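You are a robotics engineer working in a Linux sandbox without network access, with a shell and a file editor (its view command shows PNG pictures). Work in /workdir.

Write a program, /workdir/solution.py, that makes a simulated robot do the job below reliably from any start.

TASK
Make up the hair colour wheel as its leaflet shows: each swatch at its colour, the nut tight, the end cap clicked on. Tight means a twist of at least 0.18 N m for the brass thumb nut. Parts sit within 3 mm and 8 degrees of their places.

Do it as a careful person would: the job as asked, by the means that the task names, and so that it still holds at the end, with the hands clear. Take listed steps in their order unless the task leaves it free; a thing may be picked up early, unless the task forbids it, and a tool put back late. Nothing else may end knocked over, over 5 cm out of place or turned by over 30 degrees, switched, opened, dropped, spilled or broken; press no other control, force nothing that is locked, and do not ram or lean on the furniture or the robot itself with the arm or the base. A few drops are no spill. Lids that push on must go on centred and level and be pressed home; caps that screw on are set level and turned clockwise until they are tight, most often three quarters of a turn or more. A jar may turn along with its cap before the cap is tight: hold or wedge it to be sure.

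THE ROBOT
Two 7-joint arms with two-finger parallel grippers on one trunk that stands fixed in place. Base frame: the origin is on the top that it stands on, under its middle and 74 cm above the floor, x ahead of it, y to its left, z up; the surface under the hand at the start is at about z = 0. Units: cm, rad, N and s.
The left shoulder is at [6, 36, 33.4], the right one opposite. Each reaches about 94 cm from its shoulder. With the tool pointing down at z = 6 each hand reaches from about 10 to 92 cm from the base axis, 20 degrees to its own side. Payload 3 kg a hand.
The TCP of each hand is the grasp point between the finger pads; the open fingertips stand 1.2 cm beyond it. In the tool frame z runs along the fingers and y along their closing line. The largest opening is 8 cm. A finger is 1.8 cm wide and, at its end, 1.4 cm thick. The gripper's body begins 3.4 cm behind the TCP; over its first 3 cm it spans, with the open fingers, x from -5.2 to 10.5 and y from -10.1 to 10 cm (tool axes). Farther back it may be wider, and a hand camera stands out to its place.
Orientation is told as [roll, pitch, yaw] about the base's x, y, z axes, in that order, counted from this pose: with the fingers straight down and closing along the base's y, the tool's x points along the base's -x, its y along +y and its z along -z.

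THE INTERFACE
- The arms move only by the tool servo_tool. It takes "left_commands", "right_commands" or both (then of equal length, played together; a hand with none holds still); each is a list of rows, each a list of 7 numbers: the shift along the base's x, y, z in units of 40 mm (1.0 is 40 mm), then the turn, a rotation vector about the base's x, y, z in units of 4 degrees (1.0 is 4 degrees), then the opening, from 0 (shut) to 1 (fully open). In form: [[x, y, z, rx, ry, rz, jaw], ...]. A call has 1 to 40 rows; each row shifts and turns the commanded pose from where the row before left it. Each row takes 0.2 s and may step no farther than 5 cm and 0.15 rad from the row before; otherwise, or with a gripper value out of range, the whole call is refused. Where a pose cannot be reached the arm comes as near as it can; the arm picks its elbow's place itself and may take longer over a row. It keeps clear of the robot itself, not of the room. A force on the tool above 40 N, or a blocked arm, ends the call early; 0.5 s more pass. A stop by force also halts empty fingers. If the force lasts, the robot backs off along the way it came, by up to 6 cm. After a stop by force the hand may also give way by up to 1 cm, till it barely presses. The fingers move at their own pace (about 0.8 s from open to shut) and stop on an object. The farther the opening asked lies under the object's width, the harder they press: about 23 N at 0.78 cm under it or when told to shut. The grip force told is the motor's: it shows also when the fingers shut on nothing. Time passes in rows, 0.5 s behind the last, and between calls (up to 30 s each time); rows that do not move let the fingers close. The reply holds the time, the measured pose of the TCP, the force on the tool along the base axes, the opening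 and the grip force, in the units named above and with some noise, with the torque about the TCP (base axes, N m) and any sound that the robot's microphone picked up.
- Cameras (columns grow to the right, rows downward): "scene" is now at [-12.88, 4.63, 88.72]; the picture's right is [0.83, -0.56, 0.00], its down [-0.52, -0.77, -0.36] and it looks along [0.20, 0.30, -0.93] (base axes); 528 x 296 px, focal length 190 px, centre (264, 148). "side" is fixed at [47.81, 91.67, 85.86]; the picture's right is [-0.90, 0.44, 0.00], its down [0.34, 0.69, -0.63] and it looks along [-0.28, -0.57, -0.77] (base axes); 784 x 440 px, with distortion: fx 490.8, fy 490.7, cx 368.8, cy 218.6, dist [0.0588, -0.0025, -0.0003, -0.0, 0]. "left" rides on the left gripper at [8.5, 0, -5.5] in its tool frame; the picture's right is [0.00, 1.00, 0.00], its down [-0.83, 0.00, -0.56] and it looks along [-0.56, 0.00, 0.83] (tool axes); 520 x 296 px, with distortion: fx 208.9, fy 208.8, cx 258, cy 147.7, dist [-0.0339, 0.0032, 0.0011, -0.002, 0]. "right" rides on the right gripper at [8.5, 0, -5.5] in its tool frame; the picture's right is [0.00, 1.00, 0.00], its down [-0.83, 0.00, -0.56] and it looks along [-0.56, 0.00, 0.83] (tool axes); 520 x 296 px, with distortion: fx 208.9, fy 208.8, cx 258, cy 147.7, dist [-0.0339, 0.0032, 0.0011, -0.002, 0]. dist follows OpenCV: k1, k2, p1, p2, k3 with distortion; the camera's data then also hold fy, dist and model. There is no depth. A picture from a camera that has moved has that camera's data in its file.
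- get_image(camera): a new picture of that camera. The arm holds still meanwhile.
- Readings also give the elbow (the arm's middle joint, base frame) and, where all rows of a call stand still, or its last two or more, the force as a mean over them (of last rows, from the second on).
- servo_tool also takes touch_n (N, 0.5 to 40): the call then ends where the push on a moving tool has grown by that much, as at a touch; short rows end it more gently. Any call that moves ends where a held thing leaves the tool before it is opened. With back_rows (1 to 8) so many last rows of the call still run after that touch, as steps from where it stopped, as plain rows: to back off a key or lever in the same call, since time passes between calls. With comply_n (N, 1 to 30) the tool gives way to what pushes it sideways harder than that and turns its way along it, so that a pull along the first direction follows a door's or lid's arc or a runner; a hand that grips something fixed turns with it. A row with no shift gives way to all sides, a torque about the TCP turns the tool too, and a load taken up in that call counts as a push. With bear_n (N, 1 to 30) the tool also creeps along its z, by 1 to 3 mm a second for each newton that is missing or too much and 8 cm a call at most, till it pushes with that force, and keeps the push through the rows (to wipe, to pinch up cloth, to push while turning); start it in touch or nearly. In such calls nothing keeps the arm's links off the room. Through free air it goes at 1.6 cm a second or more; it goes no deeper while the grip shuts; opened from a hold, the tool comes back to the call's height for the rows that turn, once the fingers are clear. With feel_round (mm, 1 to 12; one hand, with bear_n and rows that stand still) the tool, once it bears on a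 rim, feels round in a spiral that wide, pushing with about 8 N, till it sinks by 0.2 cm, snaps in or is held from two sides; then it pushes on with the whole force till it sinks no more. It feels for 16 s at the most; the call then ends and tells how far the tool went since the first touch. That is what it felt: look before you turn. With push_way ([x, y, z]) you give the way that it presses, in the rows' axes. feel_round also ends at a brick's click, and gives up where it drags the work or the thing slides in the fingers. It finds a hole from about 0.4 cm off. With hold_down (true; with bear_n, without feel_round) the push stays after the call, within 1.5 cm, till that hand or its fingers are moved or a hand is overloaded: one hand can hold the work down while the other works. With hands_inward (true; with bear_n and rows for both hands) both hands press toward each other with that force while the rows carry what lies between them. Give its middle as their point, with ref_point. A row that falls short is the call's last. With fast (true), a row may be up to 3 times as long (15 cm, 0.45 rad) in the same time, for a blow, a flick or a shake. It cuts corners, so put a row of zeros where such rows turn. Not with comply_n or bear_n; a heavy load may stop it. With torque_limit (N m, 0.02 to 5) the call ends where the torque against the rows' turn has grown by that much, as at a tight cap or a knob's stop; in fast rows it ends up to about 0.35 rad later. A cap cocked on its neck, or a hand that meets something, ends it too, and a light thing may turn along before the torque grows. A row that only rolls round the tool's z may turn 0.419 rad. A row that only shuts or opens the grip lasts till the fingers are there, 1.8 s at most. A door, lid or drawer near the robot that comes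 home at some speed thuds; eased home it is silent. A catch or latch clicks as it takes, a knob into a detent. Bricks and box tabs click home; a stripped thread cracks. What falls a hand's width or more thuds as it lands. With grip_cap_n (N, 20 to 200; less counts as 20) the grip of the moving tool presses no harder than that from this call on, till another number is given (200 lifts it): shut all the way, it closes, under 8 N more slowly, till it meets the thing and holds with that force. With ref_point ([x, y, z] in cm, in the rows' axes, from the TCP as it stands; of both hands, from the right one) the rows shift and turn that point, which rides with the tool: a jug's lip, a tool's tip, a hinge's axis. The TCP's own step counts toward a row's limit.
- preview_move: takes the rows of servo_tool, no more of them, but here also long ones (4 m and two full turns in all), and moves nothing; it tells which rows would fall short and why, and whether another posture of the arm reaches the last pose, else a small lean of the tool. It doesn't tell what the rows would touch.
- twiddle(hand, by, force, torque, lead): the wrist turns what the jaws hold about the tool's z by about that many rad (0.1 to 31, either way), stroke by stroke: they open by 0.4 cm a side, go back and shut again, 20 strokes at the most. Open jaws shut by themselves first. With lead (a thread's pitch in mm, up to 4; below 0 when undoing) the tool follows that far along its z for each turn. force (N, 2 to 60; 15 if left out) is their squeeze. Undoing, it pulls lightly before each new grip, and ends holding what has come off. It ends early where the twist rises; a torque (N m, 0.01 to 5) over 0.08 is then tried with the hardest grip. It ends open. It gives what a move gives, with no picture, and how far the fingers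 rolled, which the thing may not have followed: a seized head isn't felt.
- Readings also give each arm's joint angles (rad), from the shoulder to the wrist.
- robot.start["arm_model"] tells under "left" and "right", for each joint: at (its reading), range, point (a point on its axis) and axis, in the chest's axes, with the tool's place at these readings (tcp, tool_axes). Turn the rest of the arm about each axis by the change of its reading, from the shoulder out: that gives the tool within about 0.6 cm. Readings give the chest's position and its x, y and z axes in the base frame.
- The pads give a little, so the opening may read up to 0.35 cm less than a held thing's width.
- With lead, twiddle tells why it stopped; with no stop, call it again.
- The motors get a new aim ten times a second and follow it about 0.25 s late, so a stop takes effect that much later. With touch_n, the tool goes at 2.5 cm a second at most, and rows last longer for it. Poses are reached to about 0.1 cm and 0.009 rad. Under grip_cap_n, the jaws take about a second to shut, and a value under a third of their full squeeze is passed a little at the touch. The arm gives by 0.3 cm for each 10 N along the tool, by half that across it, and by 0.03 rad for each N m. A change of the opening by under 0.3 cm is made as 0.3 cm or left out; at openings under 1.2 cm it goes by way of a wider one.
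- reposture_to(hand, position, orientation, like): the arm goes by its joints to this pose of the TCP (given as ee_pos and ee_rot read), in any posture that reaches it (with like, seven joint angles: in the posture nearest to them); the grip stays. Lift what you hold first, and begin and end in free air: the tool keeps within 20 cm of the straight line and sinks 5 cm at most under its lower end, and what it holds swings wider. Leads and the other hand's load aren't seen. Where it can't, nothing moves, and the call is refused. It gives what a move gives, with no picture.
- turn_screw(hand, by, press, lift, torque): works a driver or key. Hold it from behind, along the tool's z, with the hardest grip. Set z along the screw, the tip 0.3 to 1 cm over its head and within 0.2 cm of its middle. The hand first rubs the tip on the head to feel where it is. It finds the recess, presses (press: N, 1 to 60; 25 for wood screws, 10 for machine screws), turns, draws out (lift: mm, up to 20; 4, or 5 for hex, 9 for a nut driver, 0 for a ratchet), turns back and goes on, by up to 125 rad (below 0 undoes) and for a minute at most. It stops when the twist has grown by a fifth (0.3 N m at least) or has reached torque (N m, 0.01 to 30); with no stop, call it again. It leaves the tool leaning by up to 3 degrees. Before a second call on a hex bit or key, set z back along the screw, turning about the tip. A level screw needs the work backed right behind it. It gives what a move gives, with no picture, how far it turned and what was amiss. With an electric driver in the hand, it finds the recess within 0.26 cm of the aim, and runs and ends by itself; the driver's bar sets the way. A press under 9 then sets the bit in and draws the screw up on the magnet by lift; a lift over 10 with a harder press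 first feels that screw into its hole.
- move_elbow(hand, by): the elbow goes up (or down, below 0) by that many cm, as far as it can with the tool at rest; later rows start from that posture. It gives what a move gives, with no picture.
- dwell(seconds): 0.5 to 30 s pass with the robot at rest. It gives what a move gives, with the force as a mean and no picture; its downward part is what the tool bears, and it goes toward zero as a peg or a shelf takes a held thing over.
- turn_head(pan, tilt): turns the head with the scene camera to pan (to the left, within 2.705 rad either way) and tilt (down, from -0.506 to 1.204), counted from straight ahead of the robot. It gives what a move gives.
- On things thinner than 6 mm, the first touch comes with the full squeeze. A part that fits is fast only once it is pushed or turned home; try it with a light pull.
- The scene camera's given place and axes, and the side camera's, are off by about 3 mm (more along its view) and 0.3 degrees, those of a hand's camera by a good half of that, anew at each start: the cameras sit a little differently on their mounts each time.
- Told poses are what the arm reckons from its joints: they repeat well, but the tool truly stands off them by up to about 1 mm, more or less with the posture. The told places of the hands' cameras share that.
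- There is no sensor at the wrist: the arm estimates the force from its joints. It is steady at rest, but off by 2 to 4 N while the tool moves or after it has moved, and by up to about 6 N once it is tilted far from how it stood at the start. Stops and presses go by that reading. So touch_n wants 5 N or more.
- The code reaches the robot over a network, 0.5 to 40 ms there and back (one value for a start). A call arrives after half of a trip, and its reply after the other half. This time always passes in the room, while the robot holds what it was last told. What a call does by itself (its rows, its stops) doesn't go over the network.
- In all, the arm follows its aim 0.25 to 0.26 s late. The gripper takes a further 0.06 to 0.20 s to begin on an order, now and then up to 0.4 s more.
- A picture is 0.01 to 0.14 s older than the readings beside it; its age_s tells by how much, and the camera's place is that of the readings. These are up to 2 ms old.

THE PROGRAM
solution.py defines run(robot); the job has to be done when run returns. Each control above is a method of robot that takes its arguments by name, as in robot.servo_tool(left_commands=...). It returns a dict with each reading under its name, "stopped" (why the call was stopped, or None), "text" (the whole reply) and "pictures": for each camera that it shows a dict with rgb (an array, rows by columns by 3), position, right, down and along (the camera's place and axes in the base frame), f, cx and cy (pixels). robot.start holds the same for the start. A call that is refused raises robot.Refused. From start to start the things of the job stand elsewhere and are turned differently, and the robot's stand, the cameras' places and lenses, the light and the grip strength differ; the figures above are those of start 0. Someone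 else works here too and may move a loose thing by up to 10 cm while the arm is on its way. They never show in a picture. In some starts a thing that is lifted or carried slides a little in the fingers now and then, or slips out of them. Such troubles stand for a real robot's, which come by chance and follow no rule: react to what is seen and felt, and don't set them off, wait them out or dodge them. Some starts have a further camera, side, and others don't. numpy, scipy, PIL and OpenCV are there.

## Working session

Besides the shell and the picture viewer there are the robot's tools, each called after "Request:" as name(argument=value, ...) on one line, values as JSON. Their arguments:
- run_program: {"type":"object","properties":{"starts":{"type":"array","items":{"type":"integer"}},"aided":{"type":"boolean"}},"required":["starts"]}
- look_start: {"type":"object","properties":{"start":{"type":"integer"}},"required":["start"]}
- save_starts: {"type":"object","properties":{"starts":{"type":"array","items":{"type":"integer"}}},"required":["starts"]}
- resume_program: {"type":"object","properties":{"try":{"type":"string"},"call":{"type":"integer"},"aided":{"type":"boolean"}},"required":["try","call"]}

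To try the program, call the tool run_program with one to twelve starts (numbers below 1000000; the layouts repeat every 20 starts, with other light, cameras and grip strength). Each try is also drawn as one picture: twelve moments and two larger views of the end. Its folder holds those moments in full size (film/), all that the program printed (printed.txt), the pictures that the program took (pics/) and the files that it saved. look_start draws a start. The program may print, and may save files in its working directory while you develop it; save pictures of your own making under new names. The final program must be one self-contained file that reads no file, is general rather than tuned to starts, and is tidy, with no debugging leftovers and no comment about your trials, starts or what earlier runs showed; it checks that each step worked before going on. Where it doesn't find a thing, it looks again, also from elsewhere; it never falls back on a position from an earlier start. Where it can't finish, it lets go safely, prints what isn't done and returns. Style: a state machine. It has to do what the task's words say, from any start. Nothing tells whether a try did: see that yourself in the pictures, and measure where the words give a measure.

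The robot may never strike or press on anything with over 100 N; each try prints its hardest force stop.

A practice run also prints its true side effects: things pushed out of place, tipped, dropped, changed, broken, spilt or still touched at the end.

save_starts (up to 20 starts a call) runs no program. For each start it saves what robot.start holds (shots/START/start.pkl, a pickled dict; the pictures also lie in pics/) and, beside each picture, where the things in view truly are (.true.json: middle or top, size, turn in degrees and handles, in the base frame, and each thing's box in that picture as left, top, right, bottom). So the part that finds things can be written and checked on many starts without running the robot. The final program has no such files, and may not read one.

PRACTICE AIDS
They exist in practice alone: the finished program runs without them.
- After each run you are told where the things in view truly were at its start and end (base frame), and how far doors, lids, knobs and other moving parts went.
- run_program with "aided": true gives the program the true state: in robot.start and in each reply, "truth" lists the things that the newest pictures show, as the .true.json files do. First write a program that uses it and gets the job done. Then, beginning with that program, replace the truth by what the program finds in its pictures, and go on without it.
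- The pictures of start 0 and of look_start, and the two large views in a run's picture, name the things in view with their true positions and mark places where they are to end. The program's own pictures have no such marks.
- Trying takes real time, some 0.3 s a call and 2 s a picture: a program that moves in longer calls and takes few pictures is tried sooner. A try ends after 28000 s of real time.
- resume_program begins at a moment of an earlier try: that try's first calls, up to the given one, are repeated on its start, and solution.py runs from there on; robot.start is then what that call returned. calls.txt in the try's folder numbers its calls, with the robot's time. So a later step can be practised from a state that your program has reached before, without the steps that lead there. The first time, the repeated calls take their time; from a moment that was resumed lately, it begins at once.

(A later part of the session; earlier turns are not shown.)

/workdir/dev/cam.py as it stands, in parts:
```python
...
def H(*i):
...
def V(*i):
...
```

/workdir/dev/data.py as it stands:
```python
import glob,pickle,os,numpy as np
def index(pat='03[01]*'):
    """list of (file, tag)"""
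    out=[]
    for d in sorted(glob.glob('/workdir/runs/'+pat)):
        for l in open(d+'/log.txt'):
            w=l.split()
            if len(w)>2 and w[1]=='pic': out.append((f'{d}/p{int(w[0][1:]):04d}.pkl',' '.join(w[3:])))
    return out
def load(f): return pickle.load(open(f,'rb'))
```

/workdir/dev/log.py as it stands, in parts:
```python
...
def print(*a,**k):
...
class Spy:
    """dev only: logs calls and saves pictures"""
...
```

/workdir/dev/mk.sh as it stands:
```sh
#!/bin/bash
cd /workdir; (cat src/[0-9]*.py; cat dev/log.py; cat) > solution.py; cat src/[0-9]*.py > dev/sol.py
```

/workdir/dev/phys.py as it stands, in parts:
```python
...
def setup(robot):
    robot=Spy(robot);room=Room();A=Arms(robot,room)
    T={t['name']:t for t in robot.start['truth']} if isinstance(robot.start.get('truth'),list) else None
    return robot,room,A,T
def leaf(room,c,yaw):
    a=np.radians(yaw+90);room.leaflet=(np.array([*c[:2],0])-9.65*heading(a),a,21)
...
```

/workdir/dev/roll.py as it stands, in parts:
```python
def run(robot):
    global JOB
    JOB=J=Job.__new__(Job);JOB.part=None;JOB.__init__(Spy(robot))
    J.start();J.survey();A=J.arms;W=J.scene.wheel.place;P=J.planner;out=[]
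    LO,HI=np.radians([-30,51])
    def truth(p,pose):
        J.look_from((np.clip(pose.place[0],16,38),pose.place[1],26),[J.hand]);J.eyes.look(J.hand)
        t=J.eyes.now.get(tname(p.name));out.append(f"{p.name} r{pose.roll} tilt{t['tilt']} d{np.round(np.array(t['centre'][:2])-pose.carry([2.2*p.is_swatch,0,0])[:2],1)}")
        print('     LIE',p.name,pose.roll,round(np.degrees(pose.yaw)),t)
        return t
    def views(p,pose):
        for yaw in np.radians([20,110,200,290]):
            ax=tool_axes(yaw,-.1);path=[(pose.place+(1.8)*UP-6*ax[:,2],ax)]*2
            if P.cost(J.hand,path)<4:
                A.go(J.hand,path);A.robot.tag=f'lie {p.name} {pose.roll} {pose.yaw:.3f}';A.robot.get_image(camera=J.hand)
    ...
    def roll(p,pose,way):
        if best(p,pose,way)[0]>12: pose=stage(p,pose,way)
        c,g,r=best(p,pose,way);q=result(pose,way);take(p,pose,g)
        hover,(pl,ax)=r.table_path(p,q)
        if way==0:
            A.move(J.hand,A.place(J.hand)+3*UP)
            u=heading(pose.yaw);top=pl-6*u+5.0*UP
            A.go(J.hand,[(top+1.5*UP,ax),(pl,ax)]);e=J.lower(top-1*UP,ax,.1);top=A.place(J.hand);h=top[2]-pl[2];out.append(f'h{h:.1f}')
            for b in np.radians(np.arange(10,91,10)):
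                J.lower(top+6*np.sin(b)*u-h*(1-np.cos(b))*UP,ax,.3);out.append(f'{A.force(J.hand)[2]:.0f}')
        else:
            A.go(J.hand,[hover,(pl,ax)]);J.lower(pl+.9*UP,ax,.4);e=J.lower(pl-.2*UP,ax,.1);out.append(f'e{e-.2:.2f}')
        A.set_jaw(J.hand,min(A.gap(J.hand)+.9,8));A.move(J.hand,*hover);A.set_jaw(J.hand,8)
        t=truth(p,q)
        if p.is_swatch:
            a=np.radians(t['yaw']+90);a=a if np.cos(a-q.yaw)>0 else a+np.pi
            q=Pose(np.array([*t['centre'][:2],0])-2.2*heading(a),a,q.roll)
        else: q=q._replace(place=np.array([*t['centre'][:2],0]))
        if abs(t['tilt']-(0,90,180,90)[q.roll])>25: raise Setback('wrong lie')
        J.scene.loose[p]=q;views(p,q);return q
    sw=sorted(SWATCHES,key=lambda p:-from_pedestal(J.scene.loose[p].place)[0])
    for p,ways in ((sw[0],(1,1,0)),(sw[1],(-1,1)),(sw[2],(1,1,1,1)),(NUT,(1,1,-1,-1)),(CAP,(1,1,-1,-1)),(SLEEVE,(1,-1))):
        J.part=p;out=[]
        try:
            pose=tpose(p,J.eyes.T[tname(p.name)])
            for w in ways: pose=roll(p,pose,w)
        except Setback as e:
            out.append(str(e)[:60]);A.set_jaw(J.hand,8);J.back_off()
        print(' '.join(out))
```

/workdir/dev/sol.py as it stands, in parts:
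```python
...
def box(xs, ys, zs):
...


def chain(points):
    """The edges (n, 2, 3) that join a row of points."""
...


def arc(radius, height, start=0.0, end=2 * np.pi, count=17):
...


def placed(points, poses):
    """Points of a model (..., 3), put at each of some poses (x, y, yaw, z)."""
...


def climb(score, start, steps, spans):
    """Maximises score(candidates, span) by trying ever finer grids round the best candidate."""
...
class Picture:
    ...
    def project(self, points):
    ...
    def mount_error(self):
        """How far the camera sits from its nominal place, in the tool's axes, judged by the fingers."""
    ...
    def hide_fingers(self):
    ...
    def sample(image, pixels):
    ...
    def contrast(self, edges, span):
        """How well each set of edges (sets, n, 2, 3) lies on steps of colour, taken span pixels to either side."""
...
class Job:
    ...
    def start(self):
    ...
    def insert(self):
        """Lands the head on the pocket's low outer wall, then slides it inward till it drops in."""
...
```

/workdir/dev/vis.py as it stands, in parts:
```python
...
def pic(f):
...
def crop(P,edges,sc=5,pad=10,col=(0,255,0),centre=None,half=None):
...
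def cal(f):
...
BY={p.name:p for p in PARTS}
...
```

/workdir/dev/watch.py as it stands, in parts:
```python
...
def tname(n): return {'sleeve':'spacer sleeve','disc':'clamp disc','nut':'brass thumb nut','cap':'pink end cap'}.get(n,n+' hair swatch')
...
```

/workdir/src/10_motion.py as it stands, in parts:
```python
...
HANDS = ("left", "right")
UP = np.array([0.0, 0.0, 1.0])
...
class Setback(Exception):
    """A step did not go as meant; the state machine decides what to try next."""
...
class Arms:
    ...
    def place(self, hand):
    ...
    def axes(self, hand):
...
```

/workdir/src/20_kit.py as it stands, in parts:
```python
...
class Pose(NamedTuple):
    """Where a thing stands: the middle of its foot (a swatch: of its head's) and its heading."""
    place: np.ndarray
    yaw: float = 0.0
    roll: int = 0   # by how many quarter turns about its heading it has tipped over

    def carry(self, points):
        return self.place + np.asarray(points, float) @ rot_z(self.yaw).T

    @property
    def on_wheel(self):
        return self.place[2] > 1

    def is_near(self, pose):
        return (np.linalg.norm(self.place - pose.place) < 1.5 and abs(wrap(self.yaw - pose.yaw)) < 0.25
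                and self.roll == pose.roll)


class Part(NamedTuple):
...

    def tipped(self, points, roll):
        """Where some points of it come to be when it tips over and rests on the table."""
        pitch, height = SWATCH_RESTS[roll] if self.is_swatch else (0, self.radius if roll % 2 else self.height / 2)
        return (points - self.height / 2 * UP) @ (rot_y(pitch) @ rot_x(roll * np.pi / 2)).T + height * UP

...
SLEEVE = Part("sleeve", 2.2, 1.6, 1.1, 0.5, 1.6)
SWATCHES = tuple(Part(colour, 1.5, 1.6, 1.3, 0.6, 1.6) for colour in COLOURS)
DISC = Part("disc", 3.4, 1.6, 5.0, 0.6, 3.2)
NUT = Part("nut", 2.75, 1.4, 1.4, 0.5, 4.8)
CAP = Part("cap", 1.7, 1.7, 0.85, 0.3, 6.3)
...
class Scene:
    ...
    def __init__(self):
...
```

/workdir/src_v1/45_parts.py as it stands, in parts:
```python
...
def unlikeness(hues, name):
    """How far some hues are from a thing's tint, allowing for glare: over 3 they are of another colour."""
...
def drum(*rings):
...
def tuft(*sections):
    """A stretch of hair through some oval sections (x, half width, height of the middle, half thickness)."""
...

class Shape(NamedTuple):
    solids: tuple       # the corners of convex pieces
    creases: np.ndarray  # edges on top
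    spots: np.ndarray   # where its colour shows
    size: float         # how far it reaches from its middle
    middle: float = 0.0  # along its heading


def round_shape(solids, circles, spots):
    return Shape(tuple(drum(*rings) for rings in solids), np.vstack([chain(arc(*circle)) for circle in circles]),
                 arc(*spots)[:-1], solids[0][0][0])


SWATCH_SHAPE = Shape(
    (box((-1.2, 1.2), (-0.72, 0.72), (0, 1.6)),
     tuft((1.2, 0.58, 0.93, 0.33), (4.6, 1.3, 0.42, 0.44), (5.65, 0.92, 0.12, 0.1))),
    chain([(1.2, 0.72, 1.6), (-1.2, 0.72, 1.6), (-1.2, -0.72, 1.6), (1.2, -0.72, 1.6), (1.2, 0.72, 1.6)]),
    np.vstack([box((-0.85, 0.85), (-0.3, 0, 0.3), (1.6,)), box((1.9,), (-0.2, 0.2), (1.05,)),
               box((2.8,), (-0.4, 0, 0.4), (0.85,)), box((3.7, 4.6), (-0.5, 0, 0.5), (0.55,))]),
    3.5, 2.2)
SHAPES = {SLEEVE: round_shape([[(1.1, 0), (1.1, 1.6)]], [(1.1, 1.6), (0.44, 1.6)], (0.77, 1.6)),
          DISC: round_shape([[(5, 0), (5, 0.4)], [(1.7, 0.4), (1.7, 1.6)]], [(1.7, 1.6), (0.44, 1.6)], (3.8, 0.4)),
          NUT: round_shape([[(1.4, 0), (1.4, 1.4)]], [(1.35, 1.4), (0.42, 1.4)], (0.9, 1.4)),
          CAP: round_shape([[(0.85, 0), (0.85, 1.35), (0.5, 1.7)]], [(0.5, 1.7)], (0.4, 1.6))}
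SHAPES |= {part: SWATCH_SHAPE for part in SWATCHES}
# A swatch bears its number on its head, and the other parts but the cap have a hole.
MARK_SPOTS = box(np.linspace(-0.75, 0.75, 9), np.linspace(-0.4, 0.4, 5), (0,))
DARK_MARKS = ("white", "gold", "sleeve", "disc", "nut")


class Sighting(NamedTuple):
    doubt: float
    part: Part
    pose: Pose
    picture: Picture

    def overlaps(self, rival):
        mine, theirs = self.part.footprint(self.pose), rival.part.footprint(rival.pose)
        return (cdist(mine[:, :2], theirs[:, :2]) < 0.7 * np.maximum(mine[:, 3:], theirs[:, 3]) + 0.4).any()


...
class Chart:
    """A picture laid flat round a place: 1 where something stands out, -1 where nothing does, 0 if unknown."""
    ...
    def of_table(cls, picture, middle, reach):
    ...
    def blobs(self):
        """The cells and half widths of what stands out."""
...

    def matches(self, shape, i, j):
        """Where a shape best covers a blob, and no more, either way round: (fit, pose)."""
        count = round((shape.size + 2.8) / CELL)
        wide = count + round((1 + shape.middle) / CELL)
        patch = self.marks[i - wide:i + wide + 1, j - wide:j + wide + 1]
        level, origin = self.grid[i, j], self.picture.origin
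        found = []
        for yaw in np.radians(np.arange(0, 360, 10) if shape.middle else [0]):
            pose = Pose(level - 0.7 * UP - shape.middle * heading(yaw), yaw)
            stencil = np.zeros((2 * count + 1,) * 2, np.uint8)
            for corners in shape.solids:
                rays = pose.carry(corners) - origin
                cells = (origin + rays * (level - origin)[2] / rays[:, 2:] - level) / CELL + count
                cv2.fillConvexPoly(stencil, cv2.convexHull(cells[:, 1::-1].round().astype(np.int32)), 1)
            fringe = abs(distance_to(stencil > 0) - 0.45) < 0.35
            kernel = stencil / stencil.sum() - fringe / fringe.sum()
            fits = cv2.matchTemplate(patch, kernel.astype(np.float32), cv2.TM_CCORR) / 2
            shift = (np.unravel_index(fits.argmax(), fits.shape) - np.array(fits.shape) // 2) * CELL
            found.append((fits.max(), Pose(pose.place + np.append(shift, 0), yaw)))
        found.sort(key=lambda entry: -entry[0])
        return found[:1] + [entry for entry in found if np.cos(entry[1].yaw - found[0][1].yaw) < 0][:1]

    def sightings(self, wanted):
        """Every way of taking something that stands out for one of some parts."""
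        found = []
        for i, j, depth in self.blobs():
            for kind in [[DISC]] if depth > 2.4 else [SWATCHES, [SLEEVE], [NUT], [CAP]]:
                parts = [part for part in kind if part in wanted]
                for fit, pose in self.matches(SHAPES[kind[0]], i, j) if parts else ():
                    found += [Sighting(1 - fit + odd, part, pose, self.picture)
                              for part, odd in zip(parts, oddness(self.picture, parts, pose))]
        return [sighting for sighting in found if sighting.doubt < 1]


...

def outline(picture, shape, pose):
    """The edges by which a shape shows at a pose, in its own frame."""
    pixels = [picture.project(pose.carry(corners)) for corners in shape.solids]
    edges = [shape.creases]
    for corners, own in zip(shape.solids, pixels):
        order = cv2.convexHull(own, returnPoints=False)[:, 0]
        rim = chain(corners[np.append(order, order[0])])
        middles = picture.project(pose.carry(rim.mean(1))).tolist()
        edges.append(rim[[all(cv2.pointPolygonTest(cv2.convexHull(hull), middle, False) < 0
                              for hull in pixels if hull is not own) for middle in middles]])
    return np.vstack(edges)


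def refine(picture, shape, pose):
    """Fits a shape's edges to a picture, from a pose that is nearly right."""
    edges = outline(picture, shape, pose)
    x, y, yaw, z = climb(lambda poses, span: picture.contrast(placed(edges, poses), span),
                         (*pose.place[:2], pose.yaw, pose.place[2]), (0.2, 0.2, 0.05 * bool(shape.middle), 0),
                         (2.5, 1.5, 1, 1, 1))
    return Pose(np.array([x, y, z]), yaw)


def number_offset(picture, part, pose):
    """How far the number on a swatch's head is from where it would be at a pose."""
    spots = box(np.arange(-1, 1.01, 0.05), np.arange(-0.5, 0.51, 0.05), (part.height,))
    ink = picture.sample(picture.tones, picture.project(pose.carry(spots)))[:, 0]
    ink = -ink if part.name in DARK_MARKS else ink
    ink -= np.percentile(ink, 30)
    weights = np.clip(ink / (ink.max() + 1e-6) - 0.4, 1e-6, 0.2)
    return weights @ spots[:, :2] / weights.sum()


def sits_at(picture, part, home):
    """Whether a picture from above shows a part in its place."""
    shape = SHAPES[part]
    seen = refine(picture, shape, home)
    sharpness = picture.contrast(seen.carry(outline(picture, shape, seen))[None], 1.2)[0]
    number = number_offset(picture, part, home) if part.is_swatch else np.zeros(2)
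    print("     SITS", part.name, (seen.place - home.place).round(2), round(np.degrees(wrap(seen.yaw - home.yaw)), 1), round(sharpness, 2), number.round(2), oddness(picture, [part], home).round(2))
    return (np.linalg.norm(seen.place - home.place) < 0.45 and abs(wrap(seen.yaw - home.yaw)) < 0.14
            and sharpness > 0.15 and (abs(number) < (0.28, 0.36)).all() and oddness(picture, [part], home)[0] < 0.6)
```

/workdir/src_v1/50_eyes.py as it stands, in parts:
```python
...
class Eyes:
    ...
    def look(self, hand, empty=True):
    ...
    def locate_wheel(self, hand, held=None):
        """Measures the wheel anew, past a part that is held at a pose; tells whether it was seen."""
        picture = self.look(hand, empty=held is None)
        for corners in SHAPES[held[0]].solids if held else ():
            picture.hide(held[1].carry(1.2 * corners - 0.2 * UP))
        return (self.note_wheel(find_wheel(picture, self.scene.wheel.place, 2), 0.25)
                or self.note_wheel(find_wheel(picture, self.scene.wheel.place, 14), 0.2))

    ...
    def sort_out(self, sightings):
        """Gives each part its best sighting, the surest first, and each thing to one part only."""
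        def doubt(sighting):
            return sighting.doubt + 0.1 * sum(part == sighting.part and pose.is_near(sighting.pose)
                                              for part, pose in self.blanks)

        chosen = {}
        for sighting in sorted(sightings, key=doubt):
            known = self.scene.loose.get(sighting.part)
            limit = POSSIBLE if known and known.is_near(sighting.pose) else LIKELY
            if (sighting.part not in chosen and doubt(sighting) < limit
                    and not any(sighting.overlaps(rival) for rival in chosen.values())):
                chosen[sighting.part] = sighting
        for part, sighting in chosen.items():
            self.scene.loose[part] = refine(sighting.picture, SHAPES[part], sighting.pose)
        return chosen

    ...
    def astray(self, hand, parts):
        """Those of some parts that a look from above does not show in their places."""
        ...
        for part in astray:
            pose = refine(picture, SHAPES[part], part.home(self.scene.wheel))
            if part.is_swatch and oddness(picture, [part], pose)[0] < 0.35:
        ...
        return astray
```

```bash
cd /workdir; cat > dev/sub.py <<'E'
def sub(f,a,b,n=1):
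    f='/workdir/src/'+f if '/' not in f else f
    s=open(f).read();assert s.count(a)>=1,(f,a);assert n==0 or s.count(a)==n,(f,a,s.count(a));open(f,'w').write(s.replace(a,b))
def between(f,a,b,new):
    f='/workdir/src/'+f if '/' not in f else f
    s=open(f).read();assert s.count(a)==1,(f,a,s.count(a));i=s.index(a);j=s.index(b,i+1) if b else len(s);open(f,'w').write(s[:i]+new+s[j:])
E
python - <<'E'
import sys;sys.path.insert(0,'dev')
from sub import *
sub('20_kit.py','''    def tipped(self, points, roll):''','''    @property
    def rolls(self):
        """The ways in which it can lie."""
        return range({"disc": 1, "sleeve": 2, "nut": 3, "cap": 3}.get(self.name, 4))

    def tipped(self, points, roll):''')
f='45_parts.py'
between(f,'class Shape(NamedTuple):','class Sighting(NamedTuple):','''class Shape(NamedTuple):
    solids: list        # the corners of convex pieces
    creases: np.ndarray  # edges on top
    spots: np.ndarray   # where its colour shows
    size: float         # how far it reaches from its middle
    middle: float       # along its heading
    is_round: bool


def swatch_shape(roll):
    part = SWATCHES[0]
    head = part.tipped(box((-1.2, 1.2), (-0.72, 0.72), (0, 1.6)), roll)
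    hair = part.tipped(tuft((1.2, 0.58, 0.93, 0.33), (4.6, 1.3, 0.42, 0.44), (5.65, 0.92, 0.12, 0.1)), roll)
    top = head[head[:, 2] > head[:, 2].mean()][[0, 1, 3, 2, 0]]
    spots = (head + head.mean(0)) / 2 if roll else np.vstack([
        box((-0.85, 0.85), (-0.3, 0, 0.3), (1.6,)), box((1.9,), (-0.2, 0.2), (1.05,)),
        box((2.8,), (-0.4, 0, 0.4), (0.85,)), box((3.7, 4.6), (-0.5, 0, 0.5), (0.55,))])
    return Shape([head, hair], chain(top), spots, 3.5, 2.2, False)


def round_shape(part, roll):
    drums, top, bottom, ring = PROFILES[part]
    circles = [chain(part.tipped(arc(*circle), roll)) for circle in (top, [], bottom)[roll]]
    spots = part.tipped(arc(*ring)[:-1], 0) if roll != 1 else box(*[(-0.4, 0, 0.4)] * 2, (part.radius,))
    return Shape([part.tipped(drum(*rings), roll) for rings in drums], np.vstack([np.zeros((0, 2, 3))] + circles),
                 spots, part.radius + 0.3 * (roll == 1), 0.0, roll != 1)


# Circles (radius, height): of the drums that make up a part, on its top, on its bottom, and where its colour shows.
PROFILES = {
    SLEEVE: ([[(1.1, 0), (1.1, 1.6)]], [(1.1, 1.6), (0.44, 1.6)], [], (0.77, 1.6)),
    DISC: ([[(5, 0), (5, 0.4)], [(1.7, 0.4), (1.7, 1.6)]], [(1.7, 1.6), (0.44, 1.6)], [], (3.8, 0.4)),
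    NUT: ([[(1.4, 0.5), (1.4, 1.4)], [(0.85, 0), (0.85, 0.5)]], [(1.35, 1.4), (0.42, 1.4)],
          [(0.85, 0), (0.42, 0)], (0.9, 1.4)),
    CAP: ([[(0.85, 0), (0.85, 1.35), (0.5, 1.7)]], [(0.5, 1.7)], [(0.85, 0), (0.42, 0)], (0.6, 1.6))}
SHAPES = {(part, roll): swatch_shape(roll) if part.is_swatch else round_shape(part, roll)
          for part in PARTS for roll in part.rolls}
# A swatch bears its number on its head, and the other parts have a hole.
MARK_SPOTS = box(np.linspace(-0.75, 0.75, 9), np.linspace(-0.4, 0.4, 5), (0,))
DARK_MARKS = ("white", "gold", "sleeve", "disc", "nut", "cap")


''')
sub(f,'''    def matches(self, shape, i, j):
        """Where a shape best covers a blob, and no more, either way round: (fit, pose)."""
''','''    def matches(self, part, roll, i, j):
        """Where a part best covers a blob, and no more, either way round: (fit, pose)."""
        shape = SHAPES[part, roll]
''')
sub(f,"np.arange(0, 360, 10) if shape.middle else [0]","[0] if shape.is_round else np.arange(0, 360, 10)")
sub(f,"Pose(pose.place + np.append(shift, 0), yaw)))","Pose(pose.place + np.append(shift, 0), yaw, roll)))")
between(f,'    def sightings(self, wanted):','def outline(','''    def sightings(self, wanted, upset=None):
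        """Every way of taking something that stands out for one of some parts; one of them may have tipped."""
        kinds = [([part for part in kind if part in wanted], 0) for kind in (SWATCHES, [SLEEVE], [DISC], [NUT], [CAP])]
        kinds += [([upset], roll) for roll in (upset.rolls[1:] if upset else ())]
        found = []
        for i, j, depth in self.blobs():
            for parts, roll in kinds:
                if parts and (depth > 2.4) == (DISC in parts):
                    found += [Sighting(1 - fit + odd, part, pose, self.picture)
                              for fit, pose in self.matches(parts[0], roll, i, j)
                              for part, odd in zip(parts, oddness(self.picture, parts, pose))]
        return [sighting for sighting in found if sighting.doubt < 1]


def oddness(picture, parts, pose):
    """How unlike each of some parts of one shape a thing is, by its colour and the mark on its top."""
    shape = SHAPES[parts[0], pose.roll]
    pixels = picture.project(pose.carry(shape.spots))
    hues = picture.sample(picture.hues, pixels)[picture.sample(picture.clear, pixels) == 1]
    if len(hues) < 0.6 * len(pixels):
        return np.full(len(parts), np.inf)
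    unglared = np.median(hues[np.argsort(hues[:, 0])[:len(hues) // 2]], 0)
    top = 2 * parts[0].tipped(parts[0].height / 2 * UP, pose.roll)
    middle = picture.sample(picture.hues, picture.project(pose.carry(MARK_SPOTS + top)))[:, 0]
    light, dark = middle.max() - np.median(middle), np.median(middle) - middle.min()
    marks = np.array([dark if part.name in DARK_MARKS else light for part in parts])
    marked = pose.roll in {CAP: (2,), NUT: (0, 2)}.get(parts[0], (0,))
    return (np.array([unlikeness(unglared, part.name) / 8 for part in parts])
            + np.clip(0.2 - marks if marked else (marks - 0.2) / 2, 0, 0.2))


''')
between(f,'def refine(','def number_offset','''def refine(picture, part, pose):
    """Fits a part's edges to a picture, from a pose that is nearly right."""
    shape = SHAPES[part, pose.roll]
    edges = outline(picture, shape, pose)
    x, y, yaw, z = climb(lambda poses, span: picture.contrast(placed(edges, poses), span),
                         (*pose.place[:2], pose.yaw, pose.place[2]), (0.2, 0.2, 0 if shape.is_round else 0.05, 0),
                         (2.5, 1.5, 1, 1, 1))
    return Pose(np.array([x, y, z]), yaw, pose.roll)


''')
sub(f,'''    shape = SHAPES[part]
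    seen = refine(picture, shape, home)''','''    shape = SHAPES[part, 0]
    seen = refine(picture, part, home)''')
f='50_eyes.py'
sub(f,"SHAPES[held[0]].solids","SHAPES[held[0], 0].solids")
sub(f,"refine(sighting.picture, SHAPES[part], sighting.pose)","refine(sighting.picture, part, sighting.pose)")
sub(f,"refine(picture, SHAPES[part], part.home","refine(picture, part, part.home")
f='/workdir/dev/roll.py'
sub(f,"JOB.__init__(Spy(robot))\n","robot=Spy(robot)\n    for h in HANDS: robot.start.setdefault('pictures',{})[h]=robot._r.get_image(camera=h)['pictures'][h]\n    JOB.__init__(robot)\n")
sub(f,"J.eyes.look(J.hand)\n","J.pic=J.eyes.look(J.hand)\n")
between(f,"        if p.is_swatch:\n            a=","        if abs(t['tilt']","        q=fit(p,q.roll,t,q.yaw)\n")
sub(f,"    def views(","""    def fit(p,r,t,yaw=None):
        c=np.array([*t['centre'][:2],0]);S=[s for s in Chart.of_table(J.pic,c,4).sightings([p],p) if s.pose.roll==r and(yaw is None or np.cos(s.pose.yaw-yaw)>0 or SHAPES[p,r].is_round)]
        if not S: raise Setback('unseen')
        q=refine(J.pic,p,min(S).pose)
        return q._replace(yaw=yaw) if SHAPES[p,r].is_round else q
    def views(""")
sub(f,"[0]<9:","[0]<17:");sub(f,"if c<9:","if c<12:");sub(f,"[0]>12:","[0]>19:")
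between(f,"    sw=sorted","        except Setback as e:\n            out","""    sw=[p for p in SWATCHES if J.eyes.T.get(tname(p.name),{'tilt':0})['tilt']>45 and J.eyes.T[tname(p.name)]['foot_top_z'][0]<0]
    for p in sw+[NUT]:
        J.part=p;out=[]
        try:
            t=J.eyes.T[tname(p.name)];J.scene.loose.pop(p,None)
            if t['foot_top_z'][0]>.5: continue
            t=truth(p,Pose(np.array([*t['centre'][:2],0])))
            pose=min((fit(p,r,t,None if p.is_swatch else 0.) for r in ((1,3) if 60<t['tilt']<120 else (2,) if t['tilt']>120 else (0,))),key=lambda q:-J.pic.contrast(q.carry(outline(J.pic,SHAPES[p,q.roll],q))[None],1.2)[0])
            views(p,pose);out.append(f'start r{pose.roll}')
            for w in {0:(1,1,-1,-1),1:(1,0),3:(-1,1,1),2:(0,)}[pose.roll]: pose=roll(p,pose,w)
""")
E
cat dev/watch.py dev/roll.py | dev/mk.sh; grep -n "DROP" -B3 runs/033_start112/log.txt | grep -A3 "pic.*" | grep "pic\|DROP" | cut -c1-60 | tail -22; grep -c . runs/033_start112/calls.txt;  grep -n "DROP green" -B2 runs/033_start109/log.txt | cut -c1-80
```

```text
70-  #61 pic left view
72:     DROP sleeve {'name': 'spacer sleeve', 'centre': [28.
90-  #75 pic left view
92:     DROP nut {'name': 'brass thumb nut', 'centre': [47.1
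118-  #97 pic right view
120:     DROP nut {'name': 'brass thumb nut', 'centre': [36.
142-  #115 pic left view
144:     DROP cap {'name': 'pink end cap', 'centre': [34.6, 
163-  #131 pic left view
165:     DROP black {'name': 'black hair swatch', 'centre': 
185-  #147 pic left view
187:     DROP green {'name': 'green hair swatch', 'centre': 
211-  #167 pic right view
213:     DROP grey {'name': 'grey hair swatch', 'centre': [3
236-  #186 pic left view
238:     DROP orange {'name': 'orange hair swatch', 'centre'
256-  #201 pic left view
258:     DROP red {'name': 'red hair swatch', 'centre': [25.
277-  #216 pic left view
279:     DROP white {'name': 'white hair swatch', 'centre': 
298-  #232 pic left view
300:     DROP gold {'name': 'gold hair swatch', 'centre': [2
247
127-  #99 pic right view
128-     TRUE view [31.1, -54.2, 0.5] -6.0 164 [-1.2, 2.2]
129:     DROP green {'name': 'green hair swatch', 'centre': [31.1, -54.2, 0.5], 
```

Request:
resume_program(try="033_start112", call=216, aided=true)

```text
start 112: the program ran to its end; ended at 667 s after 208 calls; force stops 0; side effects: none; picture: runs/036_start112/film.png
truly, at the start (base frame, cm): colour wheel base middle [31.0, 25.5, 3.6], turned -90.0 degrees; black hair swatch middle [23.1, 9.0, 0.8], turned 98.0 degrees; brown hair swatch middle [29.0, 54.3, 0.8], turned -82.0 degrees; red hair swatch middle [30.9, -1.0, 0.8], turned -115.0 degrees; orange hair swatch middle [30.2, 43.5, 0.8], turned -103.0 degrees; gold hair swatch middle [16.1, -5.3, 0.8], turned -5.0 degrees; white hair swatch middle [22.2, 60.8, 0.8], turned 134.0 degrees; grey hair swatch middle [11.6, 10.3, 0.8], turned 162.0 degrees; blue hair swatch middle [14.3, 46.2, 0.8], turned -134.0 degrees; green hair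 swatch middle [40.2, 56.4, 0.8], turned -10.0 degrees; purple hair swatch middle [36.5, 9.0, 0.8], turned 82.0 degrees; spacer sleeve middle [39.8, 47.9, 0.8], turned -85.0 degrees; clamp disc middle [42.3, -12.1, 0.8], turned -173.0 degrees; brass thumb nut middle [24.9, -12.3, 0.7], turned -45.0 degrees; pink end cap middle [45.6, 67.8, 0.9], turned 8.0 degrees; wheel leaflet middle [58.2, 23.3, 13.3], turned -91.0 degrees
truly, at the end (base frame, cm): colour wheel base middle [31.0, 25.5, 3.6], turned -90.0 degrees; black hair swatch middle [49.6, 68.2, 0.8], turned -114.0 degrees; brown hair swatch middle [20.9, 51.5, 0.8], turned -77.0 degrees; red hair swatch middle [25.5, 17.6, 2.4], turned -134.0 degrees; orange hair swatch middle [34.2, 61.1, 0.8], turned 109.0 degrees; gold hair swatch middle [16.1, -5.3, 0.8], turned -5.0 degrees; white hair swatch middle [45.7, 57.8, 0.8], turned -120.0 degrees; grey hair swatch middle [35.6, 21.2, 2.8], turned -161.0 degrees; blue hair swatch middle [14.3, 46.2, 0.8], turned -134.0 degrees; green hair swatch middle [33.0, -4.7, 0.8], turned 90.0 degrees; purple hair swatch middle [36.6, 9.0, 0.8], turned 82.0 degrees; spacer sleeve middle [24.6, 29.0, 2.8], turned 109.0 degrees; clamp disc middle [42.3, -12.1, 0.8], turned -173.0 degrees; brass thumb nut middle [32.6, 1.9, 0.7], turned 116.0 degrees; pink end cap middle [26.9, 50.3, 0.9], turned -33.0 degrees; wheel leaflet middle [58.2, 23.3, 13.3], turned -91.0 degrees
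!! missee 19 green 0.38 [24.8  4.4  0. ] 4.37 180 40
!! tipped green [25.1, 6.6, 0.5] 164 [-1.2, 2.2]
green r0 tilt164 d[-2.2  0. ] start r2 [l0 e-0.0 g1.46] [l-30 e-0.0 g1.46] h4.6 6 7 11 12 11 10 9 8 7 green r0 tilt1 d[ 0.2 -0. ]
!! tipped nut [32.5, 1.5, 1.3] 90 [-0.5, 3.1]
nut r0 tilt0 d[0. 0.] start r0 [l0 e0.0 g2.74] [l51 e-0.0 g2.7] e0.53 nut r1 tilt90 d[0.5 0.2] [l51 e0.0 g2.54] e-0.20 nut r2 tilt180 d[ 0.2 -0.1] [l-30 e0.0 g2.54] e0.28 nut r1 tilt90 d[-0.  0.] [l-30 e-0.0 g2.54] e-0.02 nut r0 tilt0 d[-0.   0.6]
```

```bash
cd /workdir; sed -i 's/for p in sw+\[NUT\]:/for p in sw:/; s/{0:(1,1,-1,-1),1:(1,0),3:(-1,1,1),2:(0,)}/{1:(-1,),3:(1,),2:(0,)}/' dev/roll.py; cat dev/watch.py dev/roll.py | dev/mk.sh
```

```text
(no output)
```

Request:
resume_program(try="035_start14", call=43, aided=true)

```text
start 14: the program ran to its end; ended at 195 s after 58 calls; force stops 0; side effects: none; picture: runs/037_start14/film.png
truly, at the start (base frame, cm): colour wheel base middle [29.3, 24.7, 3.6], turned 180.0 degrees; black hair swatch middle [32.7, 4.9, 0.8], turned 8.0 degrees; brown hair swatch middle [34.9, 42.9, 0.8], turned -131.0 degrees; red hair swatch middle [36.7, -6.6, 0.8], turned -98.0 degrees; orange hair swatch middle [18.7, 46.3, 0.8], turned -93.0 degrees; gold hair swatch middle [13.7, 2.8, 0.8], turned -26.0 degrees; white hair swatch middle [26.0, 60.6, 0.8], turned 92.0 degrees; grey hair swatch middle [24.9, 5.7, 0.8], turned -70.0 degrees; blue hair swatch middle [8.0, 51.2, 0.8], turned -15.0 degrees; green hair swatch middle [41.4, 56.0, 0.8], turned 10.0 degrees; purple hair swatch middle [40.4, 7.4, 0.8], turned -73.0 degrees; spacer sleeve middle [27.7, 56.1, 0.8], turned 102.0 degrees; clamp disc middle [52.4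, -10.8, 0.8], turned 161.0 degrees; brass thumb nut middle [14.6, -7.7, 0.7], turned -152.0 degrees; pink end cap middle [35.1, 70.5, 0.9], turned -141.0 degrees; wheel leaflet middle [57.3, 29.0, 13.3], turned -86.0 degrees
truly, at the end (base frame, cm): colour wheel base middle [29.3, 24.7, 3.6], turned 180.0 degrees; black hair swatch middle [32.7, 4.9, 0.8], turned 8.0 degrees; brown hair swatch middle [34.9, 42.9, 0.8], turned -131.0 degrees; red hair swatch middle [38.9, -5.9, 0.8], turned -93.0 degrees; orange hair swatch middle [18.7, 46.3, 0.8], turned -93.0 degrees; gold hair swatch middle [13.7, 2.8, 0.8], turned -26.0 degrees; white hair swatch middle [26.0, 60.6, 0.8], turned 92.0 degrees; grey hair swatch middle [24.9, 5.7, 0.8], turned -70.0 degrees; blue hair swatch middle [8.0, 51.2, 0.8], turned -15.0 degrees; green hair swatch middle [41.4, 56.0, 0.8], turned 10.0 degrees; purple hair swatch middle [40.4, 7.4, 0.8], turned -73.0 degrees; spacer sleeve middle [27.7, 56.1, 0.8], turned 102.0 degrees; clamp disc middle [52.4, -10.8, 0.8], turned 161.0 degrees; brass thumb nut middle [14.6, -7.7, 0.7], turned -152.0 degrees; pink end cap middle [35.1, 70.5, 0.9], turned -141.0 degrees; scrap tin middle [32.0, -39.5, 1.2], turned -90.0 degrees
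!! missee 18 red 0.46 [41.2 -5.8  0. ] 3.39 94 49
!! tipped red [39.0, -6.0, 1.0] 90 [-0.5, 2.6]
red r0 tilt90 d[-2.2  0. ] start r1 [l-30 e0.0 g6.78] e-0.08 red r0 tilt1 d[-0.1  0.2]
```

Request:
resume_program(try="033_start112", call=147, aided=true)

```text
start 112: the program ran to its end; ended at 362 s after 78 calls; force stops 0; side effects: none; picture: runs/038_start112/film.png
truly, at the start (base frame, cm): colour wheel base middle [31.0, 25.5, 3.6], turned -90.0 degrees; black hair swatch middle [23.1, 9.0, 0.8], turned 98.0 degrees; brown hair swatch middle [29.0, 54.3, 0.8], turned -82.0 degrees; red hair swatch middle [30.9, -1.0, 0.8], turned -115.0 degrees; orange hair swatch middle [30.2, 43.5, 0.8], turned -103.0 degrees; gold hair swatch middle [16.1, -5.3, 0.8], turned -5.0 degrees; white hair swatch middle [22.2, 60.8, 0.8], turned 134.0 degrees; grey hair swatch middle [11.6, 10.3, 0.8], turned 162.0 degrees; blue hair swatch middle [14.3, 46.2, 0.8], turned -134.0 degrees; green hair swatch middle [40.2, 56.4, 0.8], turned -10.0 degrees; purple hair swatch middle [36.5, 9.0, 0.8], turned 82.0 degrees; spacer sleeve middle [39.8, 47.9, 0.8], turned -85.0 degrees; clamp disc middle [42.3, -12.1, 0.8], turned -173.0 degrees; brass thumb nut middle [24.9, -12.3, 0.7], turned -45.0 degrees; pink end cap middle [45.6, 67.8, 0.9], turned 8.0 degrees; wheel leaflet middle [58.2, 23.3, 13.3], turned -91.0 degrees
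truly, at the end (base frame, cm): colour wheel base middle [31.0, 25.5, 3.6], turned -90.0 degrees; black hair swatch middle [49.6, 68.2, 0.8], turned -114.0 degrees; brown hair swatch middle [20.9, 51.5, 0.8], turned -77.0 degrees; red hair swatch middle [30.9, -1.0, 0.8], turned -115.0 degrees; orange hair swatch middle [30.2, 43.5, 0.8], turned -103.0 degrees; gold hair swatch middle [16.1, -5.3, 0.8], turned -4.0 degrees; white hair swatch middle [22.2, 60.8, 0.8], turned 134.0 degrees; grey hair swatch middle [11.6, 10.3, 0.8], turned 162.0 degrees; blue hair swatch middle [14.3, 46.2, 0.8], turned -134.0 degrees; green hair swatch middle [26.9, -7.5, 0.8], turned 90.0 degrees; purple hair swatch middle [36.5, 9.0, 0.8], turned 82.0 degrees; spacer sleeve middle [24.6, 29.0, 2.8], turned 109.0 degrees; clamp disc middle [42.3, -12.1, 0.8], turned -173.0 degrees; brass thumb nut middle [46.1, -23.5, 0.7], turned 132.0 degrees; pink end cap middle [26.9, 50.3, 0.9], turned -33.0 degrees; scrap tin middle [32.0, -39.5, 1.2], turned -90.0 degrees
!! missee 15 green 0.4 [24.8  4.4  0. ] 4.4 180 40
!! tipped green [25.1, 6.6, 0.5] 164 [-1.2, 2.2]
green r0 tilt164 d[-2.2  0. ] start r2 [l0 e0.0 g1.46] [l-30 e0.0 g1.46] h4.6 4 8 11 12 11 10 9 6 6 green r0 tilt1 d[0.1 0.1]
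```

```bash
cd /workdir/dev; cat > lie.py <<'E'
from vis import *
from cam import H,V
import sys
def calib(f):
    P=pic(f);k=(f.split('/')[-2],P.hand)
    try: return cal(f)
    except Exception: P.origin=P.origin+P.axes@P.mount_error();P.hide_fingers();return P
O=[]
for f,t in index(sys.argv[1]):
    w=t.split()
    if w[0]!='lie': continue
    P=calib(f);p=BY[w[1]];T=P.T.get(tname(p.name))
    if not T: continue
    c=np.array([*T['centre'][:2],0]);S=Chart.of_table(P,c,4).sightings([p],p);S=[s for s in S if np.linalg.norm(s.pose.carry([2.2*p.is_swatch,0,0])-c)<2]
    out=[];im=None
    for s in sorted(S,key=lambda s:s.doubt)[:4]:
        q=refine(P,p,s.pose);E=q.carry(outline(P,SHAPES[p,q.roll],q));sh=P.contrast(E[None],1.2)[0]
        ok=q.roll==int(w[2]) and (SHAPES[p,q.roll].is_round or np.cos(q.yaw-float(w[3]))>0)
        out.append(f"{'*' if ok else ' '}r{q.roll} {s.doubt:.2f} {sh:.2f}")
        if ok and im is None: im=crop(P,E,centre=np.array(T['centre']),half=50 if p.is_swatch else 25,sc=2 if p.is_swatch else 4)
    el=np.degrees(np.arctan2(P.origin[2],np.linalg.norm((P.origin-c)[:2])))
    print(f.split('/')[-2][:3],f[-7:-4],p.name,w[2],f't{T["tilt"]} el{el:.0f}',' | '.join(out))
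    if im is not None: O.append(cv2.resize(im,(200,200)))
O+=[O[0]*0]*(-len(O)%8)
cv2.imwrite('../a.png',V(*[H(*O[i:i+8]) for i in range(0,len(O),8)]))
E
python lie.py '03[5-8]_start1*' 2>&1 | tail -70
```

```text
035 171 cap 1 t88 el52  r2 0.24 0.55 | *r1 0.55 0.69 |  r0 0.61 0.55
035 175 cap 1 t88 el27  r2 0.24 0.52 |  r1 0.37 0.71 | *r1 0.46 0.71 |  r0 0.50 0.63
035 191 cap 0 t0 el52  r2 0.28 0.57 |  r1 0.42 0.71 |  r1 0.45 0.71 | *r0 0.73 0.65
035 193 cap 0 t0 el52  r2 0.25 0.56 | *r0 0.48 0.65 |  r1 0.49 0.72 |  r1 0.50 0.73
035 196 cap 0 t0 el52  r2 0.38 0.58 | *r0 0.39 0.66 |  r1 0.42 0.69 |  r1 0.58 0.69
035 201 cap 0 t0 el52  r2 0.38 0.57 |  r1 0.64 0.68 | *r0 0.74 0.63 |  r1 0.77 0.68
035 204 sleeve 0 t0 el27  r1 0.51 0.28 |  r1 0.51 0.28 | *r0 0.83 0.29
035 219 sleeve 1 t90 el53  r0 0.22 0.43 | *r1 0.25 0.55 |  r1 0.25 0.55
035 221 sleeve 1 t90 el52  r0 0.19 0.41 | *r1 0.23 0.54 |  r1 0.23 0.54
035 224 sleeve 1 t90 el53  r0 0.25 0.41 |  r1 0.39 0.39 | *r1 0.39 0.39
035 227 sleeve 1 t90 el52  r0 0.37 0.43 | *r1 0.67 0.45 |  r1 0.67 0.45
035 231 sleeve 1 t90 el84 *r1 0.19 0.64 |  r1 0.19 0.64 |  r0 0.31 0.46
035 246 sleeve 0 t0 el52 *r0 0.32 0.64 |  r1 0.62 0.50 |  r1 0.62 0.50
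035 248 sleeve 0 t0 el53 *r0 0.16 0.52 |  r1 0.49 0.46 |  r1 0.49 0.46
035 251 sleeve 0 t0 el53 *r0 0.22 0.62 |  r1 0.36 0.49 |  r1 0.36 0.49
035 254 sleeve 0 t0 el53 *r0 0.36 0.61 |  r1 0.56 0.47 |  r1 0.56 0.47
036 024 green 2 t164 el50  r0 0.29 0.67 |  r0 0.38 0.67 |  r0 0.42 0.44 |  r1 0.43 0.46
036 026 green 2 t164 el47  r0 0.23 0.66 |  r0 0.25 0.66 | *r2 0.35 0.71 | *r2 0.36 0.71
036 028 green 2 t164 el55  r1 0.31 0.65 |  r1 0.32 0.65 |  r0 0.35 0.50 |  r3 0.36 0.48
036 030 green 2 t164 el58 *r2 0.33 0.73 | *r2 0.35 0.73 |  r1 0.40 0.50 |  r3 0.41 0.54
036 034 green 2 t164 el46  r0 0.30 0.65 |  r0 0.30 0.65 |  r1 0.41 0.44 | *r2 0.41 0.73
036 047 green 2 t164 el23 *r2 0.38 0.71 |  r0 0.50 0.62 |  r1 0.75 0.42 |  r3 0.75 0.42
036 071 green 0 t1 el58  r2 0.32 0.51 | *r0 0.32 0.74 |  r2 0.33 0.51 |  r3 0.35 0.51
036 073 green 0 t1 el50 *r0 0.30 0.74 | *r0 0.30 0.74 |  r3 0.35 0.44 |  r3 0.35 0.43
036 075 green 0 t1 el47 *r0 0.18 0.70 | *r0 0.19 0.70 |  r1 0.41 0.50 |  r3 0.42 0.46
036 078 green 0 t1 el54 *r0 0.32 0.71 |  r0 0.32 0.52 | *r0 0.35 0.71 |  r0 0.35 0.52
036 082 nut 0 t0 el53 *r0 0.23 0.71 |  r2 0.24 0.52 |  r1 0.43 0.74 |  r1 0.59 0.72
036 085 nut 0 t0 el53 *r0 0.17 0.67 |  r2 0.18 0.52 |  r1 0.42 0.71 |  r1 0.50 0.72
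036 088 nut 0 t0 el52  r2 0.23 0.52 | *r0 0.27 0.71 |  r1 0.41 0.72 |  r1 0.48 0.71
036 091 nut 0 t0 el53 *r0 0.26 0.71 |  r2 0.34 0.52 |  r1 0.52 0.72 |  r1 0.78 0.71
036 095 nut 0 t0 el52  r2 0.20 0.49 | *r0 0.22 0.67 |  r1 0.42 0.71 |  r1 0.46 0.73
036 107 nut 0 t0 el84 *r0 0.14 0.71 |  r2 0.17 0.50 |  r1 0.64 0.55 |  r1 0.80 0.55
036 123 nut 1 t90 el52 *r1 0.42 0.67 |  r1 0.47 0.58 |  r0 0.53 0.46 |  r2 0.64 0.52
036 125 nut 1 t90 el52  r2 0.30 0.56 | *r1 0.37 0.73 |  r0 0.49 0.54 |  r1 0.49 0.71
036 127 nut 1 t90 el53 *r1 0.49 0.69 |  r2 0.55 0.55 |  r0 0.65 0.50 |  r1 0.68 0.60
036 129 nut 1 t90 el53  r2 0.37 0.61 |  r0 0.60 0.59 | *r1 0.91 0.74 |  r1 0.96 0.73
036 133 nut 1 t90 el84  r2 0.47 0.52 |  r1 0.50 0.58 |  r0 0.50 0.46 | *r1 0.52 0.69
036 149 nut 2 t180 el52 *r2 0.21 0.68 |  r0 0.41 0.63 |  r1 0.62 0.72 |  r1 0.72 0.70
036 151 nut 2 t180 el52 *r2 0.20 0.67 |  r0 0.25 0.65 |  r1 0.37 0.71 |  r1 0.95 0.72
036 153 nut 2 t180 el52 *r2 0.18 0.69 |  r0 0.29 0.67 |  r1 0.62 0.71 |  r1 0.73 0.72
036 155 nut 2 t180 el53 *r2 0.25 0.66 |  r0 0.32 0.62 |  r1 0.69 0.68 |  r1 0.71 0.70
036 159 nut 2 t180 el27 *r2 0.30 0.63 |  r0 0.37 0.56 |  r1 0.46 0.43 |  r1 0.50 0.41
036 174 nut 1 t90 el52 *r1 0.49 0.66 |  r1 0.53 0.58 |  r0 0.56 0.45 |  r2 0.62 0.53
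036 176 nut 1 t90 el52  r2 0.30 0.56 |  r0 0.40 0.53 | *r1 0.41 0.73 |  r1 0.49 0.71
036 178 nut 1 t90 el52  r0 0.51 0.47 | *r1 0.53 0.69 |  r2 0.55 0.53 |  r1 0.80 0.62
036 181 nut 1 t90 el53  r2 0.39 0.61 |  r0 0.64 0.61 | *r1 0.90 0.71
036 185 nut 1 t90 el27 *r1 0.45 0.58 |  r1 0.57 0.37 |  r0 0.64 0.40 |  r2 0.66 0.31
036 200 nut 0 t0 el53 *r0 0.20 0.70 |  r2 0.24 0.52 |  r1 0.42 0.73 |  r1 0.67 0.71
036 202 nut 0 t0 el52 *r0 0.15 0.70 |  r2 0.17 0.52 |  r1 0.36 0.72 |  r1 0.38 0.70
036 204 nut 0 t0 el52  r2 0.19 0.55 | *r0 0.20 0.72 |  r1 0.39 0.73 |  r1 0.53 0.72
036 206 nut 0 t0 el52 *r0 0.18 0.70 |  r2 0.23 0.49 |  r1 0.40 0.70 |  r1 0.84 0.69
037 023 red 1 t90 el47 *r1 0.32 0.69 | *r1 0.38 0.69 |  r0 0.44 0.47 |  r3 0.45 0.57
037 025 red 1 t90 el54  r0 0.37 0.57 | *r1 0.38 0.72 | *r1 0.39 0.72 |  r3 0.39 0.49
037 027 red 1 t90 el59  r3 0.34 0.58 | *r1 0.34 0.71 | *r1 0.36 0.71 |  r3 0.39 0.58
037 030 red 1 t90 el49  r3 0.43 0.64 |  r2 0.44 0.57 | *r1 0.45 0.74 |  r2 0.46 0.57
037 034 red 1 t90 el26  r3 0.31 0.66 | *r1 0.35 0.73 | *r1 0.37 0.73 |  r3 0.39 0.66
037 049 red 0 t1 el47 *r0 0.23 0.66 |  r0 0.42 0.40 |  r2 0.43 0.64 |  r1 0.49 0.44
037 051 red 0 t1 el54  r2 0.26 0.51 |  r2 0.28 0.51 |  r1 0.28 0.47 |  r1 0.34 0.47
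037 053 red 0 t1 el59 *r0 0.25 0.72 | *r0 0.28 0.72 |  r3 0.32 0.48 |  r3 0.32 0.48
037 056 red 0 t1 el50 *r0 0.34 0.70 | *r0 0.34 0.70 |  r1 0.46 0.41 |  r2 0.48 0.40
038 020 green 2 t164 el49  r0 0.28 0.67 |  r0 0.33 0.67 |  r1 0.42 0.46 |  r0 0.43 0.44
038 022 green 2 t164 el47  r0 0.22 0.66 |  r0 0.23 0.66 | *r2 0.37 0.71 | *r2 0.38 0.71
038 024 green 2 t164 el54  r0 0.28 0.68 |  r1 0.31 0.65 |  r1 0.31 0.65 |  r3 0.36 0.62
038 026 green 2 t164 el58 *r2 0.27 0.72 | *r2 0.30 0.72 |  r1 0.40 0.51 |  r3 0.40 0.57
038 029 green 2 t164 el60 *r2 0.24 0.75 | *r2 0.24 0.75 | *r2 0.25 0.75 |  r1 0.35 0.43
038 042 green 2 t164 el23 *r2 0.38 0.72 | *r2 0.38 0.72 | *r2 0.38 0.72 | *r2 0.38 0.72
038 070 green 0 t1 el59  r3 0.33 0.51 |  r3 0.35 0.51 |  r2 0.35 0.51 |  r1 0.35 0.52
038 072 green 0 t1 el50  r3 0.35 0.46 |  r3 0.35 0.46 |  r1 0.38 0.46 |  r1 0.40 0.46
038 074 green 0 t1 el47 *r0 0.18 0.71 | *r0 0.19 0.71 |  r1 0.41 0.50 |  r3 0.41 0.45
038 076 green 0 t1 el54  r0 0.30 0.53 |  r0 0.31 0.53 | *r0 0.34 0.71 | *r0 0.35 0.71
```

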